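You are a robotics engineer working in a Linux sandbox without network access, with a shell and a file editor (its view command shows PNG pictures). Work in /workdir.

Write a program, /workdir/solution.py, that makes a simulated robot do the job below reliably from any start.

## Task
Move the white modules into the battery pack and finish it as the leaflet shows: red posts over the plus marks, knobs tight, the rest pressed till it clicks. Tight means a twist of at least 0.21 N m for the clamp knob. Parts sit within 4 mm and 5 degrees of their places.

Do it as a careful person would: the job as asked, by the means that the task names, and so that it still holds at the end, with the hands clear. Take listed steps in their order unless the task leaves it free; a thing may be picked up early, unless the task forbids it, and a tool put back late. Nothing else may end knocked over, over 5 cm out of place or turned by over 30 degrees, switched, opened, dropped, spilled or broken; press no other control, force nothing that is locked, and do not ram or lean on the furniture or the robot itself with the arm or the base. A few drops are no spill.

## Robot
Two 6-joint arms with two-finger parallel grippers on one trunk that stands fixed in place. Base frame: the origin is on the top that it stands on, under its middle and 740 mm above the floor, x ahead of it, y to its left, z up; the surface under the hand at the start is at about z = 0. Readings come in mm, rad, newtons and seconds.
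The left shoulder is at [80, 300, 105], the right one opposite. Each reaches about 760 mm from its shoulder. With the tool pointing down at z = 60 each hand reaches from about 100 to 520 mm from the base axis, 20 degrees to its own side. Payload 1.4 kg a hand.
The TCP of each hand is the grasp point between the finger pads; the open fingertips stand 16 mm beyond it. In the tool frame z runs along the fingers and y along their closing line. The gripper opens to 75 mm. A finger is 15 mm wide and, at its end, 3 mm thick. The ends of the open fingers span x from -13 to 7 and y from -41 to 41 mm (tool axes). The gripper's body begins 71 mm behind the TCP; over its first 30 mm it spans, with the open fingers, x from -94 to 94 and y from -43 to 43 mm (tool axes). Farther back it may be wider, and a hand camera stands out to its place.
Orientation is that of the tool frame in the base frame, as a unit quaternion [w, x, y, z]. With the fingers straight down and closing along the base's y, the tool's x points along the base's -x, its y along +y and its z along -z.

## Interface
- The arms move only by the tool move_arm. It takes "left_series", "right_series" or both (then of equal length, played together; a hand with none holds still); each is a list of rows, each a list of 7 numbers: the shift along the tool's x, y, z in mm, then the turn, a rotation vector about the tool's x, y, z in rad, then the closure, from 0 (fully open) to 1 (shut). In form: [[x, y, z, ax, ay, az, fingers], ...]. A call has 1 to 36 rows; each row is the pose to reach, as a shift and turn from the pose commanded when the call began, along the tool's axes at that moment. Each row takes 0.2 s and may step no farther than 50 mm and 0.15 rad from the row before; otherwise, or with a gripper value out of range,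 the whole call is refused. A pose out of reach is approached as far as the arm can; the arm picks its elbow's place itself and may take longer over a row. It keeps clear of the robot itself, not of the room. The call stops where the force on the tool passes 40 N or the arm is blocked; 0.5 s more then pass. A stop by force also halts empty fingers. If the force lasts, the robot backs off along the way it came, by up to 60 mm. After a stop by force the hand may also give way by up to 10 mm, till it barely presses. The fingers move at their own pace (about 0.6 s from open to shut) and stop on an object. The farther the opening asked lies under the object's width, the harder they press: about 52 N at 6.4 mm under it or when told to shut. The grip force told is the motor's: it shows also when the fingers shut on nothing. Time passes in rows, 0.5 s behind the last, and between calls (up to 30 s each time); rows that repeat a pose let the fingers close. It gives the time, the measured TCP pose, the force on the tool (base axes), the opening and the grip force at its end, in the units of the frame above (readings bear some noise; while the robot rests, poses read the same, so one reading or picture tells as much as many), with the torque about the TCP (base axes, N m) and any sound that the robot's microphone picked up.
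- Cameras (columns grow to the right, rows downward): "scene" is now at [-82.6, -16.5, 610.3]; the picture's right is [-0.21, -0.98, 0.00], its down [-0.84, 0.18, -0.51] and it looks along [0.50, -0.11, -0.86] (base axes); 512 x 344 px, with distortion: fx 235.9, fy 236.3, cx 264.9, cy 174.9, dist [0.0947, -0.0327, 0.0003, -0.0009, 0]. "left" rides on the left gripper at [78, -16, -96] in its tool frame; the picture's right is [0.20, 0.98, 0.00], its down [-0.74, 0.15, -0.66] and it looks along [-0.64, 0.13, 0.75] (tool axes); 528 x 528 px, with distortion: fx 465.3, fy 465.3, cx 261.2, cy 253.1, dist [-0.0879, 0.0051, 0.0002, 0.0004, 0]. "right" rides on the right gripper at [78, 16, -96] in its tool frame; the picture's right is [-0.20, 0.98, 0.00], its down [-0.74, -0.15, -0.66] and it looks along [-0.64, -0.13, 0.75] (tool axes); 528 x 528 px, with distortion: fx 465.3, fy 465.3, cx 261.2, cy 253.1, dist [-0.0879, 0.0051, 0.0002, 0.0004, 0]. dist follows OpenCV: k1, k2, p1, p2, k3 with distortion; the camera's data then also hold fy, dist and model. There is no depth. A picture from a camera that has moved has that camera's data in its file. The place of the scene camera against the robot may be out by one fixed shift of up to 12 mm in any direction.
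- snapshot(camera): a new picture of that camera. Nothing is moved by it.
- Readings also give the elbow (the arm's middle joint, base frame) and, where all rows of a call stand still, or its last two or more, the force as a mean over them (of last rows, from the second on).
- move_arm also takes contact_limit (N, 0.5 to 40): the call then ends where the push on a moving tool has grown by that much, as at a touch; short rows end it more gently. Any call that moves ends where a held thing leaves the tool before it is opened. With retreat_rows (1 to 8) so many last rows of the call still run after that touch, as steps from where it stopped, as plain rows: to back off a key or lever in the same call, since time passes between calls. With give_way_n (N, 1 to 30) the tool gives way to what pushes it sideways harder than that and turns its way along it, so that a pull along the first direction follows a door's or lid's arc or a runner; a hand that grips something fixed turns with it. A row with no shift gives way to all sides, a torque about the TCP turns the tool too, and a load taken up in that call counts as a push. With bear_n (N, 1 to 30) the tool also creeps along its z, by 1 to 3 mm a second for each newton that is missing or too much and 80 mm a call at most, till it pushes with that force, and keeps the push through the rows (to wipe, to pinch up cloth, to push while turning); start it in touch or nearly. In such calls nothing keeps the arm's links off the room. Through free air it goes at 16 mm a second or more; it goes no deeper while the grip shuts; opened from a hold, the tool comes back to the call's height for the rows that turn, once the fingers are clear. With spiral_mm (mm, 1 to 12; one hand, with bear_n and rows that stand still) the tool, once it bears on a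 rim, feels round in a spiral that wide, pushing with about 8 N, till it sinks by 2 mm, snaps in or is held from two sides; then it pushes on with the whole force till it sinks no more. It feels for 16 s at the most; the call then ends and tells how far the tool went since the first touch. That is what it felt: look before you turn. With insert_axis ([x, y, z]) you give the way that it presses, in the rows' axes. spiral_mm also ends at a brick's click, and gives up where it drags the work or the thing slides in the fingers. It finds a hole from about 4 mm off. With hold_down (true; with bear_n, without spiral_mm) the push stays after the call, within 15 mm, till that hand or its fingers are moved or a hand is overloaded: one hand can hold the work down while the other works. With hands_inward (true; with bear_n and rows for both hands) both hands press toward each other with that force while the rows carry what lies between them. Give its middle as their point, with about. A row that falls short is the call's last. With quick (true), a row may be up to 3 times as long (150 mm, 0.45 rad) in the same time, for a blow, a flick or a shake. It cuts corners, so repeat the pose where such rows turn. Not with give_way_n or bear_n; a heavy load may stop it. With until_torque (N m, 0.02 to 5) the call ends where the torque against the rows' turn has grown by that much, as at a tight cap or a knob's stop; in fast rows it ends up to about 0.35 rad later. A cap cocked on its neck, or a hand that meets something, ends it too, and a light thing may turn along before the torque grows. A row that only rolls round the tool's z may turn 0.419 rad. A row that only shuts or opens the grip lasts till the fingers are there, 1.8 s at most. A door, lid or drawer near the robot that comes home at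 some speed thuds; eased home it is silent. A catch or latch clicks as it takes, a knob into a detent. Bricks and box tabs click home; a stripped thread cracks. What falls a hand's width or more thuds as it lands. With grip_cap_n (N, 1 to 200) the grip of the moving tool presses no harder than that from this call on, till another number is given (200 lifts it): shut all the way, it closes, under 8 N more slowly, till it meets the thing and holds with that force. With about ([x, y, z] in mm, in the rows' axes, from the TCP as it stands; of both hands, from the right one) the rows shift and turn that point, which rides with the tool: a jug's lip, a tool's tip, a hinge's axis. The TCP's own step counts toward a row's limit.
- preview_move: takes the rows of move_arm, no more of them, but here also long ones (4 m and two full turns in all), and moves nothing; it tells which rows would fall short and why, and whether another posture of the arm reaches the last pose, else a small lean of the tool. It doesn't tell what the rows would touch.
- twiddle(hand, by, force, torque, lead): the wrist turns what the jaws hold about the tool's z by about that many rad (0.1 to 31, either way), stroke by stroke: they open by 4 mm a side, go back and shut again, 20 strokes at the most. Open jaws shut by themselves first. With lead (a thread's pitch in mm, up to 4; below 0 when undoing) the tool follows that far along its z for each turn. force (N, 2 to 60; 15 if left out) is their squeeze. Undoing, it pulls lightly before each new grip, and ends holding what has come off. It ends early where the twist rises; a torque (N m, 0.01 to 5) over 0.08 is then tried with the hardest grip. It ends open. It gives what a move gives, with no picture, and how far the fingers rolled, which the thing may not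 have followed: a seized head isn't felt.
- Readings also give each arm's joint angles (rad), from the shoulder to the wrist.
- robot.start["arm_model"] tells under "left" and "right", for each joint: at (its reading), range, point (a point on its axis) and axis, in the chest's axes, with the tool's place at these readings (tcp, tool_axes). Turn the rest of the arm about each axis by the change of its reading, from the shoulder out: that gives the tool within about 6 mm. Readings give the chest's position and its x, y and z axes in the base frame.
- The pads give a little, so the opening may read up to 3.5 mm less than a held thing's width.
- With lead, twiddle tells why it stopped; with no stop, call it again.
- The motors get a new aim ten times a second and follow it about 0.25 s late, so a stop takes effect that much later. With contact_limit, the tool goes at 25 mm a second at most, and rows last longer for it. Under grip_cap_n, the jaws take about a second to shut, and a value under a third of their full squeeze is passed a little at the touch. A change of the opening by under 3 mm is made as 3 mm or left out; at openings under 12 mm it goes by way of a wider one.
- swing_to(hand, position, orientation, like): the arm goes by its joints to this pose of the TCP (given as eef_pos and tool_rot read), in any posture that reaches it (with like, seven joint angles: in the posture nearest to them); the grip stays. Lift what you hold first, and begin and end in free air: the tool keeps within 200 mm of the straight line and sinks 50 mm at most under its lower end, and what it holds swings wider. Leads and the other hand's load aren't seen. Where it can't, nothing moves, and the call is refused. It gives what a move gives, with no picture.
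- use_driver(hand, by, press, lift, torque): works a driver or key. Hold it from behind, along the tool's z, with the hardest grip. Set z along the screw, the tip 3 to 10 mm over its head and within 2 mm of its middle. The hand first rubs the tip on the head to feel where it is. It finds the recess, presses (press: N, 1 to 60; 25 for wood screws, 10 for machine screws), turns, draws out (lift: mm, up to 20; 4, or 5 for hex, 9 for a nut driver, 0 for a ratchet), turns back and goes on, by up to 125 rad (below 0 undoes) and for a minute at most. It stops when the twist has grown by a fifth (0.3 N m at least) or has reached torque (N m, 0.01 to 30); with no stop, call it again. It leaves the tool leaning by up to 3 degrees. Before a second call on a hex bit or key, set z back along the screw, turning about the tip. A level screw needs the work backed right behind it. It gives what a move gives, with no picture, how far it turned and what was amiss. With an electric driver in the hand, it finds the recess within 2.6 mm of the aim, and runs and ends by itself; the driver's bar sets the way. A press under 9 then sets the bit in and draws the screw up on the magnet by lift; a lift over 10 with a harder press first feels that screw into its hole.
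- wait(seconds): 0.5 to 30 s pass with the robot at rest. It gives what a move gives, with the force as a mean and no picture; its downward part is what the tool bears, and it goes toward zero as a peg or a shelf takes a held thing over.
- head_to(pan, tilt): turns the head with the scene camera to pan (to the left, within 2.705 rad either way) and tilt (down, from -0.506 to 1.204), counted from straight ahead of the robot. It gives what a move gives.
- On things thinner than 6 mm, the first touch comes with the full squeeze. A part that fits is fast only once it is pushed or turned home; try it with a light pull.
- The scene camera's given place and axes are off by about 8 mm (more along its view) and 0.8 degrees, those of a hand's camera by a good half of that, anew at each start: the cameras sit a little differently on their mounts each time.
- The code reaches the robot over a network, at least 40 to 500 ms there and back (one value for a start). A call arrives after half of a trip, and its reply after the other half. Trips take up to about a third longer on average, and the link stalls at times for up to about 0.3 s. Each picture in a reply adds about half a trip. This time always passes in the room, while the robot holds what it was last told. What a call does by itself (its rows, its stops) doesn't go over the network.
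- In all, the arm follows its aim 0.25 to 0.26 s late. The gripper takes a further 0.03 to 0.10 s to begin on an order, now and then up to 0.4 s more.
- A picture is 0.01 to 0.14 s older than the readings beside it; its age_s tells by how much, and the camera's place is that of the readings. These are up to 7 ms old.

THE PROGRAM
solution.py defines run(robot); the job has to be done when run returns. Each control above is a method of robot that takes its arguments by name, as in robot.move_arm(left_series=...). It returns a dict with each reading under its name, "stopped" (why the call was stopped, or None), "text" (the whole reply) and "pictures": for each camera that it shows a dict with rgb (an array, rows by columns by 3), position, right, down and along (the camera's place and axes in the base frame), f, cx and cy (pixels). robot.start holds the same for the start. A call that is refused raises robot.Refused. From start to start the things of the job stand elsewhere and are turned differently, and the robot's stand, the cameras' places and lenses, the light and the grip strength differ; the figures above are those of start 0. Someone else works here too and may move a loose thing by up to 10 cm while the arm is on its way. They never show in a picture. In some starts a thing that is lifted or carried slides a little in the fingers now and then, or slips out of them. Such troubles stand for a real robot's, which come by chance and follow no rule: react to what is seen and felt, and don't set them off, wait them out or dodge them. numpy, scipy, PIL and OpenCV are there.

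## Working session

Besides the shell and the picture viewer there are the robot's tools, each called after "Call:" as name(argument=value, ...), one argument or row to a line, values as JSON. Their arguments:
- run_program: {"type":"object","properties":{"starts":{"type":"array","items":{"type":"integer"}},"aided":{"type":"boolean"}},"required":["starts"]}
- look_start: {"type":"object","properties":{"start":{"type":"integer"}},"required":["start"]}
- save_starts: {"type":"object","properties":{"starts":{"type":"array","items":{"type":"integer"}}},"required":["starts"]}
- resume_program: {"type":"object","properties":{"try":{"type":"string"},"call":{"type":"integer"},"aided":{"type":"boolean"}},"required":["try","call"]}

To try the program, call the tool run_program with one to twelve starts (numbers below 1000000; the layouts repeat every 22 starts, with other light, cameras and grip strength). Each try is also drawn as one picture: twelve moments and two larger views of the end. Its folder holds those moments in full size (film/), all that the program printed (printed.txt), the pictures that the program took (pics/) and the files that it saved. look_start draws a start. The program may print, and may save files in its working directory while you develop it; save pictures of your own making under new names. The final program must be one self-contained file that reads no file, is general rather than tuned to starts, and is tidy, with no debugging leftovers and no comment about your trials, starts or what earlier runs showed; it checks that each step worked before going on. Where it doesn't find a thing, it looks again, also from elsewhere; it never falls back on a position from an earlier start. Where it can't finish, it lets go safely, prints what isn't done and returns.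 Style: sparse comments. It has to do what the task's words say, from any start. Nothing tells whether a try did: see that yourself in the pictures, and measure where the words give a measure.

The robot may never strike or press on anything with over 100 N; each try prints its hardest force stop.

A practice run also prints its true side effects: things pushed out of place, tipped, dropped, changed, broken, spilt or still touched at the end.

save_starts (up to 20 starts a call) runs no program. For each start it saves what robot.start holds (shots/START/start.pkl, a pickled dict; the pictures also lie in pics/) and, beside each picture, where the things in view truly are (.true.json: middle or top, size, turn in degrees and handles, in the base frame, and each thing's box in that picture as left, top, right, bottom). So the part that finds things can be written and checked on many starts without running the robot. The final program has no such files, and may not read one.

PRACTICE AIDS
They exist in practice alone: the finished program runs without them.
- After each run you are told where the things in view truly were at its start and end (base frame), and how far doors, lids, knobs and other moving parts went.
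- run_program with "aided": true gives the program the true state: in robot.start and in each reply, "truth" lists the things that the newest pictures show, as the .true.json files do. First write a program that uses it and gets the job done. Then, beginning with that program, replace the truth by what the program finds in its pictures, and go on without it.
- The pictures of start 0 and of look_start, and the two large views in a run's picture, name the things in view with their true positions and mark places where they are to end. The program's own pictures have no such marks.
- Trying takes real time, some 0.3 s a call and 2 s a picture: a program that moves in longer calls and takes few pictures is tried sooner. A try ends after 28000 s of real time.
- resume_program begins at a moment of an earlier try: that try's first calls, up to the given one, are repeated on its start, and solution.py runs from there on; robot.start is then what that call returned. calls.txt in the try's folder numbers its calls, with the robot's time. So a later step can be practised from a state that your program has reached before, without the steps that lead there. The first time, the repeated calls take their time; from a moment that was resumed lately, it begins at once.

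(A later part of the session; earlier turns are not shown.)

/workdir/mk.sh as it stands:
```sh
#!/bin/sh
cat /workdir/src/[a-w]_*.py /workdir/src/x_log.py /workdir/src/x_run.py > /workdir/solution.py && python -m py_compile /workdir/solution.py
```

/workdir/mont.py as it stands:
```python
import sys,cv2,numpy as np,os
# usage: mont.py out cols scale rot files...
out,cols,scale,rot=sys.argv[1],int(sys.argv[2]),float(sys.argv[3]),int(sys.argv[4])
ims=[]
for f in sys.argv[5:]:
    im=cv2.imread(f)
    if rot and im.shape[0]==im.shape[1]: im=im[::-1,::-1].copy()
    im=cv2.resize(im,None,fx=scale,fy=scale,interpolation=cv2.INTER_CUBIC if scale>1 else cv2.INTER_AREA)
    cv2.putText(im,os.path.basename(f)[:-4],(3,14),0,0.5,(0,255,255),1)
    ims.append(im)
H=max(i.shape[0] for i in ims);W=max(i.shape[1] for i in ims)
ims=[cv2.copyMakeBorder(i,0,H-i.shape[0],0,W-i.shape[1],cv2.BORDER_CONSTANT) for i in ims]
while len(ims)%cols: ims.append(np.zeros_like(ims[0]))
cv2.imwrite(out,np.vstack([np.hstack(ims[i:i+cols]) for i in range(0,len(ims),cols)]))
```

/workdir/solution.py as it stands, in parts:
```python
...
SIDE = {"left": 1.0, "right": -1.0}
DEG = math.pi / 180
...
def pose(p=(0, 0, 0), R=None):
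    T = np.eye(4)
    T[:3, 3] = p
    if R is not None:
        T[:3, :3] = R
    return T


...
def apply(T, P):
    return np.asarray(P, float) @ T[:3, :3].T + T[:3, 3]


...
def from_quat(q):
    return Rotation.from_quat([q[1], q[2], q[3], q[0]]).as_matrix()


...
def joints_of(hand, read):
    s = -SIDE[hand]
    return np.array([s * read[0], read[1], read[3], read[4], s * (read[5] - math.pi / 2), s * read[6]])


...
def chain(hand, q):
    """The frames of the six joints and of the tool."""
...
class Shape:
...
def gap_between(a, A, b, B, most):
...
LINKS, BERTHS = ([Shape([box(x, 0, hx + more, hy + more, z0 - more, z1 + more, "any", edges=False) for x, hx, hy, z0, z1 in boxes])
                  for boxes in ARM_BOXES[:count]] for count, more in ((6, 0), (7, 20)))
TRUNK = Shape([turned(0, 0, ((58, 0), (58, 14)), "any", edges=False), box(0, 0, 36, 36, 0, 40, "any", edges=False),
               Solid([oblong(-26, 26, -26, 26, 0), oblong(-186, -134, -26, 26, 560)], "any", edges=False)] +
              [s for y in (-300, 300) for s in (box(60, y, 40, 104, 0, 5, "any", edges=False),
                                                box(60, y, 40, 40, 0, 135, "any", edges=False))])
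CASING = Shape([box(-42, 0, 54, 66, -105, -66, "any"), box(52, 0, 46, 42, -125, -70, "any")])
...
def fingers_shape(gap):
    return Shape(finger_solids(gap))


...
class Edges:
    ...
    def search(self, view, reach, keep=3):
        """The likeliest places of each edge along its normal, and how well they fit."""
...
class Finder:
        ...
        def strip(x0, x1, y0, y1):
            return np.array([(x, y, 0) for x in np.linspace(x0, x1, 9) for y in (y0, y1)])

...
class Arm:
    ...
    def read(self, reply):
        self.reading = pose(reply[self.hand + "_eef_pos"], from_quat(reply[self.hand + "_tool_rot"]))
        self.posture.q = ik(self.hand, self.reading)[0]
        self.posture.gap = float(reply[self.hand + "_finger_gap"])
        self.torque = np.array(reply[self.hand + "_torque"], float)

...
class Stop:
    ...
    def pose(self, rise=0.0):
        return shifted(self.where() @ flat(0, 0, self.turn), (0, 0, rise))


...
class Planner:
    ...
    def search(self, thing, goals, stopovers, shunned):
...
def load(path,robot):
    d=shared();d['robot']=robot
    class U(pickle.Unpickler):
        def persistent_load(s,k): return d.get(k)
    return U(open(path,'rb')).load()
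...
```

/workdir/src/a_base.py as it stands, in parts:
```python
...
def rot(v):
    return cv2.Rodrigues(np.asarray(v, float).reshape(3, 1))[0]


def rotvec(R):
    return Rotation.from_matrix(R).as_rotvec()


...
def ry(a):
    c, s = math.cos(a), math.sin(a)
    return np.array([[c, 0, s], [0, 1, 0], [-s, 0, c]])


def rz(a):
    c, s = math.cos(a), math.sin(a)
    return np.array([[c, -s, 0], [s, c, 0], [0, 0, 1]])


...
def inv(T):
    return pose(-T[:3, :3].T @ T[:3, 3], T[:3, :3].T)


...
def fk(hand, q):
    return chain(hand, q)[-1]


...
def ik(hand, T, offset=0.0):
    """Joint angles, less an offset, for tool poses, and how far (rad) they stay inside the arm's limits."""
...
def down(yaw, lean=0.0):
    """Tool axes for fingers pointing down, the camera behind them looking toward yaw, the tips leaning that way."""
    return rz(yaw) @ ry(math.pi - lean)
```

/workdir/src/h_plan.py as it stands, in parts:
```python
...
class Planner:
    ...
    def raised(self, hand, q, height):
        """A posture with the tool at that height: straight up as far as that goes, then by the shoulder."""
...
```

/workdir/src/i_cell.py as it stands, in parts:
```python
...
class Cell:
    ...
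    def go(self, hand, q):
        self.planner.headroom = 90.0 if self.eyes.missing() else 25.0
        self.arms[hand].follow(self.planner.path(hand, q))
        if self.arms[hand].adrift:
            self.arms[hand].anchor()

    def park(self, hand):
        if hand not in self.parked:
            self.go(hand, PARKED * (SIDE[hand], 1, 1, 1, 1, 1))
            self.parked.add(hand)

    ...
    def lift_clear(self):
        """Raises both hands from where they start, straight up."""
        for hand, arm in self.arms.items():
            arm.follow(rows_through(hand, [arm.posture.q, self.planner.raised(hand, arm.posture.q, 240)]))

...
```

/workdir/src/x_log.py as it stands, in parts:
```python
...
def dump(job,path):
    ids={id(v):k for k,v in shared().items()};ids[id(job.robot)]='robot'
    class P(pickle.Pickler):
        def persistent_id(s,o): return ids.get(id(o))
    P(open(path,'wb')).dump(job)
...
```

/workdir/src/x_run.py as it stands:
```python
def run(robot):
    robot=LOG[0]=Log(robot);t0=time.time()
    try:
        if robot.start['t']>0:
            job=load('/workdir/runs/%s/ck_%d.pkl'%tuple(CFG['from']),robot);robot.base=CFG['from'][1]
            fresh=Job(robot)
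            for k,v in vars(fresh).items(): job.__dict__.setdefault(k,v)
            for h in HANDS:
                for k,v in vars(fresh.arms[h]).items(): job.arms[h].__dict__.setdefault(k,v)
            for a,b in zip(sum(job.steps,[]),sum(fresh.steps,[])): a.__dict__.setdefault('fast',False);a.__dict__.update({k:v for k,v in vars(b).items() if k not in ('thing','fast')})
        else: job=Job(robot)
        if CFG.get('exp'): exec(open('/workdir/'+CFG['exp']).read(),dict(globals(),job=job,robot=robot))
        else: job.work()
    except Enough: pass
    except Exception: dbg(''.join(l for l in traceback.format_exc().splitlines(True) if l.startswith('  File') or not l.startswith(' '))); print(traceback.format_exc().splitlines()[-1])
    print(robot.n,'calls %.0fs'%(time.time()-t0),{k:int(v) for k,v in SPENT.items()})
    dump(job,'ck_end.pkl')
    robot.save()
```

```bash
cd /workdir; cat dev.py | head -30; cat show.py; cat > t27.py <<'EOF'
import pickle,glob,sys
exec(open('solution.py').read())
for run in sorted(glob.glob('runs/*/log.pkl')):
    try: calls=pickle.load(open(run,'rb'))[1]
    except Exception as e: continue
    for i,c in enumerate(calls):
        r=c[2]
        if not isinstance(r,dict): continue
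        for k in r:
            if 'out of reach' in k:
                h=k.split()[0];T=pose(r[h+'_eef_pos'],from_quat(r[h+'_tool_rot']));q=joints_of(h,r[h+'_joint angles'])
                fr=chain(h,q)
                d=[round(gap_between(s,F,TRUNK,np.eye(4),150)) for s,F in list(zip(LINKS,fr))[1:]+[(CASING,fr[-1]),(fingers_shape(50),fr[-1])]]
                print(run[5:8],i,h,r[k][:110],T[:3,3],q/DEG,d,apply(T,(78,16*-SIDE[h],-96)))
EOF
python t27.py | cut -c1-300 | tail -30
```

```text
import json,glob,pickle,os,sys,time
for f in sorted(glob.glob('/workdir/src/[a-w]_*.py')):
    exec(compile(open(f).read(),f,'exec'))
exec(open("/workdir/src/x_log.py").read());np.set_printoptions(precision=2,suppress=True,linewidth=170)
def loadpic(path):
    p=json.load(open(path[:-4]+'.json'))
    p['rgb']=cv2.imread(path)[:,:,::-1].copy()
    for k in ('position','right','down','along','dist'): p[k]=np.array(p[k],float)
    return p
exec(open('devw.py').read())
class Dummy: pass
def run_dir(n): return glob.glob('runs/%03d_*'%int(n))[0]
def pics_of(d): return sorted(glob.glob(d+'/pics/*.png'),key=lambda p:int(os.path.basename(p).split('_')[0]))
if __name__=='__main__' and len(sys.argv)>1 and sys.argv[0]=='show.py':
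    d=run_dir(sys.argv[1]);job=load(d+'/ck_%s.pkl'%(sys.argv[2] if len(sys.argv)>2 else 'end'),Dummy())
    P=pics_of(d);ims=[]
    for k in sys.argv[3:] or [-1]:
        p=P[int(k)];eye=p[:-4].split('_')[-1];print(p)
        v=job.eyes.view_of(eye,loadpic(p))
        raw=np.clip(v.rgb,0,255).astype(np.uint8)[:,:,::-1]
        raw=cv2.resize((255*(raw/255)**0.7).astype(np.uint8),None,fx=1.5,fy=1.5)
        ims+=[raw[::-1,::-1] if eye in HANDS else raw,overlay(job.world,eye,v,1.5)]
    tile(ims,2)
006 7 left row 17 (row 17: the arm would meet the other arm; short by 21.0 mm and 0.07 rad) [251.5 125.4 184.4] [-48.6  -1.3  91.8  82.    0.1  39.9] [-30, 150, 150, 150, 143, 105, 120] [225.6 212.1 270.2]
007 61 left row 16 (row 16: joint 4 at its end (1 is at the shoulder); short by 15.0 mm and 0.105 rad) [422.7  16.4 175.7] [-35.6  41.8  35.   85.5  -1.9 -34.7] [-31, 126, 150, 150, 150, 150, 150] [321.4  14.1 248.4]
013 43 right row 6 (row 6: the arm would meet the other arm; short by 10.0 mm and 0.035 rad) [146.  105.2 138.6] [ 82.8  27.8  66.4  81.9  -3.1 -95.5] [-29, 89, 90, 87, 83, 64, 27] [227.8  80.4 229.5]
023 534 left row 3 (row 3: the arm would meet the robot's body; short by 4.0 mm and 0.0 rad) [133.4  90.9  34.3] [-84.1  13.4 116.1  65.   -8.9  36.1] [-23, 65, 53, 64, 39, 11, 13] [146.2 137.7 149.2]
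023 537 left row 1 (row 1: the arm would meet the robot's body; short by 5.0 mm and 0.017 rad) [132.3  90.8  32.9] [-84.3  13.3 116.4  64.5  -8.9  36.1] [-23, 65, 52, 63, 38, 10, 14] [145.5 137.8 147.7]
023 541 left row 1 (row 1: the arm would meet the robot's body; short by 7.0 mm and 0.017 rad) [131.   90.6  33.5] [-84.7  13.2 116.4  64.6  -8.9  36. ] [-23, 64, 52, 61, 37, 9, 13] [144.4 137.7 148.2]
023 563 left row 7 (row 7: the arm would meet the robot's body; short by 10.0 mm and 0.0 rad) [204.5 134.1  73.4] [-96.   -9.4 152.5  44.3 -54.8  83.8] [-34, 48, 64, 63, 43, 23, 12] [170.8 146.8 192.8]
```

```bash
cd /workdir; ls runs/023_start17/pics | tail -4; python mont.py v/m.png 2 1.0 1 $(ls runs/023_start17/pics/*.png | tail -3) runs/023_start17/film/$(ls runs/023_start17/film | tail -1); ls runs/023_start17/film
```

```text
997_right.json
997_right.png
999_right.json
999_right.png
00_1059s.png
01_1116s.png
02_1247s.png
03_1317s.png
04_1461s.png
05_1539s.png
06_1707s.png
07_1797s.png
08_1995s.png
09_2102s.png
10_2331s.png
11_2454s.png
```

```bash
cd /workdir; cat > exp2.py <<'EOF'
import re
rng=np.random.default_rng(1)
job.lift_clear();job.park('right');job.park('left')
hand='left';arm=job.arms[hand]
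job.go(hand,np.array([-0.9,0.1,1.3,1.3,0,0.]))
C=arm.command;out=[]
def row(T):
    D=inv(C)@T;return [*D[:3,3].tolist(),*rotvec(D[:3,:3]).tolist(),0.3]
n=0
while n<420:
    p=np.array([rng.uniform(20,260),rng.uniform(-60,420),rng.uniform(20,110)])
    b=math.atan2(p[1]-300,p[0]-60)
    T=pose(p,rz(rng.uniform(-3.2,3.2))@ry(rng.uniform(0,1.0)**1.5)@rz(0)@np.eye(3))
    T=pose(p,rot(np.append(rng.normal(size=2)*0.4,0))@down(b+rng.uniform(-1.9,1.9)))
    q,m=ik(hand,T)
    if m<0.1: continue
    fr=chain(hand,q)
    g=min(gap_between(s,F,TRUNK,np.eye(4),150) for s,F in list(zip(LINKS,fr))[2:]+[(CASING,fr[-1]),(fingers_shape(50),fr[-1])])
    if g>45 or g<-15: continue
    q0=ik(hand,C)[0]
    up=job.planner.raised(hand,q,260)
    qs=[q0+s*(up-q0) for s in (0.33,0.66,1)]+[up+s*(q-up) for s in (0.4,0.7,0.85,1)]
    try: r=robot.robot.preview_move(left_series=[row(fk(hand,x)) for x in qs])
    except robot.Refused as e: print(e);continue
    out.append((q,r['text']));n+=1
pickle.dump(out,open('probe.pkl','wb'))
EOF
echo '{"exp":"exp2.py"}' > cfg.json; ./mk.sh
```

```text
(no output)
```

Call:
run_program(
  starts=[17],
)

```text
start 17: the program ran to its end; ended at 178 s after 425 calls; force stops 0; side effects: none; picture: runs/024_start17/film.png
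truly, at the start (base frame, mm): pack chassis middle [310.0, 48.0, 42.0], turned -92.0 degrees; pack module middle [274.0, 302.0, 36.0], turned 87.0 degrees; pack module middle [301.0, 390.0, 36.0], turned -80.0 degrees; pack module middle [472.0, 293.0, 36.0], turned -100.0 degrees; pack module middle [514.0, 414.0, 36.0], turned -3.0 degrees; cooling spacer middle [481.0, -185.0, 47.0], turned -89.0 degrees; cooling spacer middle [482.0, -229.0, 47.0], turned -89.0 degrees; cooling spacer middle [482.0, -273.0, 47.0], turned -89.0 degrees; cooling spacer middle [483.0, -317.0, 47.0], turned -89.0 degrees; cooling spacer middle [483.0, -361.0, 47.0], turned -89.0 degrees; clamp frame middle [507.0, 34.0, 18.0], turned -94.0 degrees; clamp knob middle [275.0, -199.0, 15.0], turned -110.0 degrees; clamp knob middle [159.0, -442.0, 15.0], turned 91.0 degrees; busbar link middle [137.0, -49.0, 9.0], turned -60.0 degrees; busbar link middle [92.0, -154.0, 9.0], turned 55.0 degrees; busbar link middle [603.0, -277.0, 9.0], turned -21.0 degrees
truly, at the end (base frame, mm): pack chassis middle [310.0, 48.0, 42.0], turned -92.0 degrees; pack module middle [274.0, 302.0, 36.0], turned 87.0 degrees; pack module middle [301.0, 390.0, 36.0], turned -80.0 degrees; pack module middle [472.0, 293.0, 36.0], turned -100.0 degrees; pack module middle [514.0, 414.0, 36.0], turned -3.0 degrees; cooling spacer middle [481.0, -185.0, 47.0], turned -89.0 degrees; cooling spacer middle [482.0, -229.0, 47.0], turned -89.0 degrees; cooling spacer middle [482.0, -273.0, 47.0], turned -89.0 degrees; cooling spacer middle [483.0, -317.0, 47.0], turned -89.0 degrees; cooling spacer middle [483.0, -361.0, 47.0], turned -89.0 degrees; clamp frame middle [507.0, 34.0, 18.0], turned -94.0 degrees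; clamp knob middle [275.0, -199.0, 15.0], turned -110.0 degrees; busbar link middle [137.0, -49.0, 9.0], turned -60.0 degrees; busbar link middle [92.0, -154.0, 9.0], turned 55.0 degrees; busbar link middle [603.0, -277.0, 9.0], turned -21.0 degrees; terminal cap middle [359.0, -275.0, 11.0], turned -110.0 degrees
5 calls 95s {'move_arm': 7}
```

```bash
cd /workdir; d=$(ls -d runs/*|tail -1); cat $d/dbg.txt | tail; python - <<EOF
import pickle
o=pickle.load(open('$d/probe.pkl','rb'))
for q,t in o[:8]: print(q.round(2),t[:400])
EOF
```

```text
[-0.9  -0.13  2.51  1.02  0.47 -1.05] left hand would fall short: row 7 (row 7: the arm would meet the robot's body; short by 11.0 mm and 0.052 rad; no clear posture reaches the last pose from here; it does with the tool turned by [0.122, 0.209, -0.087] rad about the base axes)
[ 0.19 -0.16  2.24  1.29  0.63  0.15] left hand would fall short: row 3 (row 3: the arm can't take that pose from this posture; short by 17.0 mm and 0.07 rad; another posture of the arm reaches the last pose)
[ 0.71 -0.68  2.58  0.87  0.17 -0.94] every row is in reach
[-1.08  0.28  1.87  1.32  0.38 -1.05] every row is in reach
[ 0.21 -0.84  2.66  0.88  0.48  0.99] every row is in reach
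[-1.4   0.05  2.01  1.18 -0.09 -0.37] every row is in reach
[-0.52  0.08  2.12  1.24 -0.51 -0.46] every row is in reach
[-0.04 -0.35  2.65  1.09 -0.51  0.8 ] left hand would fall short: row 4, 5, 6, 7 (row 4: the arm would meet the robot's body; short by 24.0 mm and 0.175 rad; no clear posture reaches the last pose from here; it does with the tool turned by [-0.157, 0.175, 0.14] rad about the base axes)cat: runs/024_start17/dbg.txt: No such file or directory
```

```bash
cd /workdir; cat > t28.py <<'EOF'
import pickle,re
exec(open('solution.py').read())
o=pickle.load(open('runs/024_start17/probe.pkl','rb'))
hand='left';rows=[]
parts=[Shape([s]) for s in TRUNK.solids]
names=['disc','block','mast','rplate','rfoot','lplate','lfoot']
for q,t in o:
    fr=chain(hand,q)
    m=re.search(r'fall short: row ([\d, ]+) \((.*?)\)$',t.split('\n')[0])
    last=bool(m and m.group(1).strip().endswith('7'))
    first=m and m.group(1).strip()
    sh=list(zip(LINKS,fr))[2:]+[(CASING,fr[-1]),(fingers_shape(52),fr[-1])]
    G=np.array([[gap_between(s,F,p,np.eye(4),90) for p in parts+[]]+[gap_between(s,F,LINKS[0],fr[0],90),gap_between(s,F,LINKS[1],fr[1],90) if k>1 else 90] for k,(s,F) in enumerate(sh)])
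    i,j=np.unravel_index(G.argmin(),G.shape)
    rows.append((j,i,G.min(),last,first,m and m.group(2)[:75],fr[-1][:3,3],G))
names+=['l0','l1'];ln=['fore','wr1','wr2','roll','casing','fingers']
for j in range(9):
  for i in range(6):
    R=[r for r in rows if r[0]==j and r[1]==i]
    if R: print(names[j],ln[i],'bad',sorted(round(r[2]) for r in R if r[3] and r[4] in('7','6, 7')),'ok',sorted(round(r[2]) for r in R if not r[3]))
EOF
python t28.py
```

```text
disc fingers bad [3] ok [4, 6, 10, 16, 18, 29, 40, 42]
block wr1 bad [] ok [29]
block casing bad [] ok [1, 5, 14, 28, 33, 34, 35, 36, 39, 41, 43, 45, 45, 50, 50]
block fingers bad [-3, 3, 6, 7, 9] ok [13, 14, 25, 30, 34, 36, 39, 65]
mast wr1 bad [-4] ok [-4]
mast casing bad [-10, -4, -4, -2, 1, 3, 3, 4, 8, 10, 13] ok [-15, -12, -8, -7, -1, -1, 1, 2, 2, 2, 3, 5, 5, 6, 9, 10, 10, 11, 12, 12, 14, 16, 17, 18, 18, 18, 19, 20, 23, 25, 27, 28, 29, 31, 32, 33, 36, 36, 37, 38, 42, 63]
mast fingers bad [6] ok [7, 7, 11, 14, 15, 15, 17, 17, 17, 18, 18, 20, 22, 26, 37, 39]
lplate casing bad [5] ok [14, 17, 22, 32]
lplate fingers bad [6, 14] ok [6, 40, 62]
lfoot casing bad [] ok [-4, 2, 3, 8, 8, 13, 19, 19, 21, 24, 25, 26, 28, 29, 30, 30, 31, 32, 34, 36, 37, 37, 39, 41, 43]
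lfoot fingers bad [] ok [44]
l0 roll bad [] ok [8, 17, 18, 19]
l0 casing bad [-6, -6, -4, 6, 13] ok [-28, -23, -13, -11, -10, -10, -8, -8, -6, -6, -5, -4, -2, -2, -1, 0, 1, 1, 1, 1, 1, 1, 2, 3, 3, 4, 4, 4, 4, 5, 5, 5, 6, 6, 6, 7, 7, 7, 7, 8, 8, 9, 9, 9, 12, 12, 13, 13, 14, 14, 14, 15, 16, 18, 19, 20, 20, 21, 21, 21, 22, 22, 23, 23, 24, 24, 24, 25, 25, 25, 26, 26, 26, 27, 27, 28, 29, 30, 31, 38, 61, 72]
l0 fingers bad [-9] ok [10]
l1 casing bad [-18, -17, -17, -16, -15, -11, -10, -9, -2, 8, 13, 24, 24] ok [-29, -19, -18, -15, -14, -12, -12, -12, -12, -11, -10, -10, -10, -9, -8, -8, -7, -7, -7, -6, -6, -6, -4, -3, -3, -3, -3, -2, -1, 0, 0, 0, 1, 2, 4, 4, 4, 4, 6, 6, 6, 6, 7, 8, 9, 9, 9, 9, 10, 10, 11, 12, 12, 13, 14, 14, 15, 15, 16, 16, 16, 17, 17, 17, 18, 18, 21, 23, 23, 24, 24, 25, 25, 26, 26, 26, 26, 27, 27, 27, 30, 30, 30, 31, 32, 33, 37, 39, 39]
l1 fingers bad [] ok [23, 33]
```

```bash
cd /workdir; f=$(ls shots/17/pics/*scene*.true.json | head -1); head -c 1500 $f; echo; head -40 t24.py | cut -c1-220; cat devw.py | cut -c1-200 | head -60
```

```text
{"time_s": 0.0, "things": [{"name": "pack chassis", "centre": [310.0, 48.0, 42.0], "size": [352.0, 180.0, 84.0], "yaw": -92.0, "tilt": 0, "foot_top_z": [0.0, 84.0], "box": [192, 154, 302, 208]}, {"name": "pack module", "centre": [274.0, 302.0, 36.0], "size": [50.0, 116.0, 72.0], "yaw": 87.0, "tilt": 0, "foot_top_z": [0.0, 72.0], "box": [152, 164, 186, 206]}, {"name": "pack module", "centre": [301.0, 390.0, 36.0], "size": [50.0, 116.0, 72.0], "yaw": -80.0, "tilt": 0, "foot_top_z": [0.0, 72.0], "box": [132, 158, 159, 198]}, {"name": "pack module", "centre": [472.0, 293.0, 36.0], "size": [50.0, 116.0, 72.0], "yaw": -100.0, "tilt": 0, "foot_top_z": [0.0, 72.0], "box": [172, 124, 201, 157]}, {"name": "pack module", "centre":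 [514.0, 414.0, 36.0], "size": [50.0, 116.0, 72.0], "yaw": -3.0, "tilt": 0, "foot_top_z": [0.0, 72.0], "box": [136, 120, 177, 142]}, {"name": "cooling spacer", "centre": [481.0, -185.0, 47.0], "size": [13.0, 95.0, 81.0], "yaw": -89.0, "tilt": 0, "foot_top_z": [6.0, 87.0], "box": [308, 126, 318, 154]}, {"name": "cooling spacer", "centre": [482.0, -229.0, 47.0], "size": [13.0, 95.0, 81.0], "yaw": -89.0, "tilt": 0, "foot_top_z": [6.0, 87.0], "box": [319, 126, 330, 154]}, {"name": "cooling spacer", "centre": [482.0, -273.0, 47.0], "size": [13.0, 95.0, 81.0], "yaw": -89.0, "tilt": 0, "foot_top_z": [6.0, 87.0], "box": [330, 126, 343, 155]}, {"name": "cooling spacer", "centre": [483.0, -317.0, 47.0], "size": [13.0, 95.0, 81.0], "yaw": -89.0, "tilt": 0, "foot_top_z": [
exec(open('show.py').read())
d=run_dir(14)
def build(p):
    return Shape([box(0,0,p['c'],p['L']-p['r'],0,p['h'],'dark')]+[box(0,k*(p['L']-p['r'])/4,p['w'],p['r'],0,p['h'],'dark') for k in range(-4,5)]+[box(0,0,p['tw'],p['tl'],p['h'],p['top'],'dark',p['b'])])
p=dict(c=4.7,L=47.4,r=3.3,h=54.6,w=6.8,tw=6.35,tl=11,top=82,b=1.5)
obs=[]
for ck,ns in ((253,(302,304,306)),(277,(327,329,331)),(304,(355,357,359)),(331,(380,382,384,383,385,387)),(359,(414,416,418,413,415,417))):
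    job=load(d+'/ck_%d.pkl'%ck,Dummy());W=job.world
    for n in ns:
        f=d+'/pics/%03d_right.png'%n
        if not os.path.exists(f): continue
        v=job.eyes.view_of('right',loadpic(f));W.arms['right'].gap=33
        got=job.eyes.track('right',v,[t for t in W.things if t.kind is not LEAFLET])
        sc=W.scene('right');C=W.camera('right')[0]
        for t in got:
            if t.kind is SPACER and t.loose and job.eyes.shown('right',v,t)[0]>0.3:
                obs.append(dict(view=v,cam=C,anchor=C,prior=(2,0.02),T=t.T,others=[s for s in sc if s[1] is not t.T]))
print(len(obs))
fit_params(build,p,list(p),obs,sched=((4,1.5),(3,1),(3,0.7)))
show(obs[::max(1,len(obs)//6)][:6],'v/m.png')
exec(open('fitgeo.py').read())
def world_from(r):
    W=World()
    for h in HANDS: W.arms[h].q=ik(h,reading(r,h))[0];W.arms[h].gap=r[h+'_finger_gap']
    return W
def overlay(W,eye,view,scale=2,extra=()):
    im=cv2.resize(np.clip(view.rgb,0,255).astype(np.uint8)[:,:,::-1].copy(),None,fx=scale,fy=scale,interpolation=cv2.INTER_CUBIC)
    C=W.camera(eye)[0];sc=W.scene(eye)
    for k,t in enumerate(W.things):
        E=Edges(view,C,sc,k,step=2.5 if eye=='scene' else 4,most=600)
        for p in E.uv: cv2.circle(im,(int((p[0]+0.5)*scale*16-8),int((p[1]+0.5)*scale*16-8)),10,(0,255,255),-1,cv2.LINE_AA,4)
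    if eye in HANDS: im=im[::-1,::-1].copy()
    for t,txt in extra:
        p=view.project(apply(inv(C)@W.where(t),t.shape.middle))
        if eye in HANDS: p=np.array([view.w,view.h])-p
        cv2.putText(im,txt,(int(p[0]*scale)+8,int(p[1]*scale)-8),0,0.4,(0,255,0),1)
    return im
def tile(ims,cols,out='v/m.png'):
    ims=list(ims);H=max(i.shape[0] for i in ims);Wd=max(i.shape[1] for i in ims)
    ims=[cv2.copyMakeBorder(i,0,H-i.shape[0],0,Wd-i.shape[1],cv2.BORDER_CONSTANT) for i in ims]
    while len(ims)%cols: ims.append(np.zeros_like(ims[0]))
    cv2.imwrite(out,np.vstack([np.hstack(ims[i:i+cols]) for i in range(0,len(ims),cols)]))
KN={'pack chassis':CHASSIS,'pack module':MODULE,'cooling spacer':SPACER,'clamp frame':FRAME,'clamp knob':KNOB,'busbar link':LINK}
def truth_pose(t):
    T=flat(*t['centre'][:2],t['yaw']*DEG,t['foot_top_z'][0])
    return T@pose((0,24,0)) if t['name']=='pack chassis' else T
def load_truth(s):
    out={}
    for c in ('scene','left','right'):
        d=json.load(open(f'shots/{s}/pics/000_{c}.true.json'))
        for t in d if isinstance(d,list) else d.get('things',d): out[tuple(t['centre'])]=t
    return list(out.values())
def add_truth(W,truth,sd=spread((0.4,0.4,0.1),(0.1,0.1,0.4))):
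    for t in truth:
        if t['name'] in KN: W.add(KN[t['name']],truth_pose(t),sd)
```

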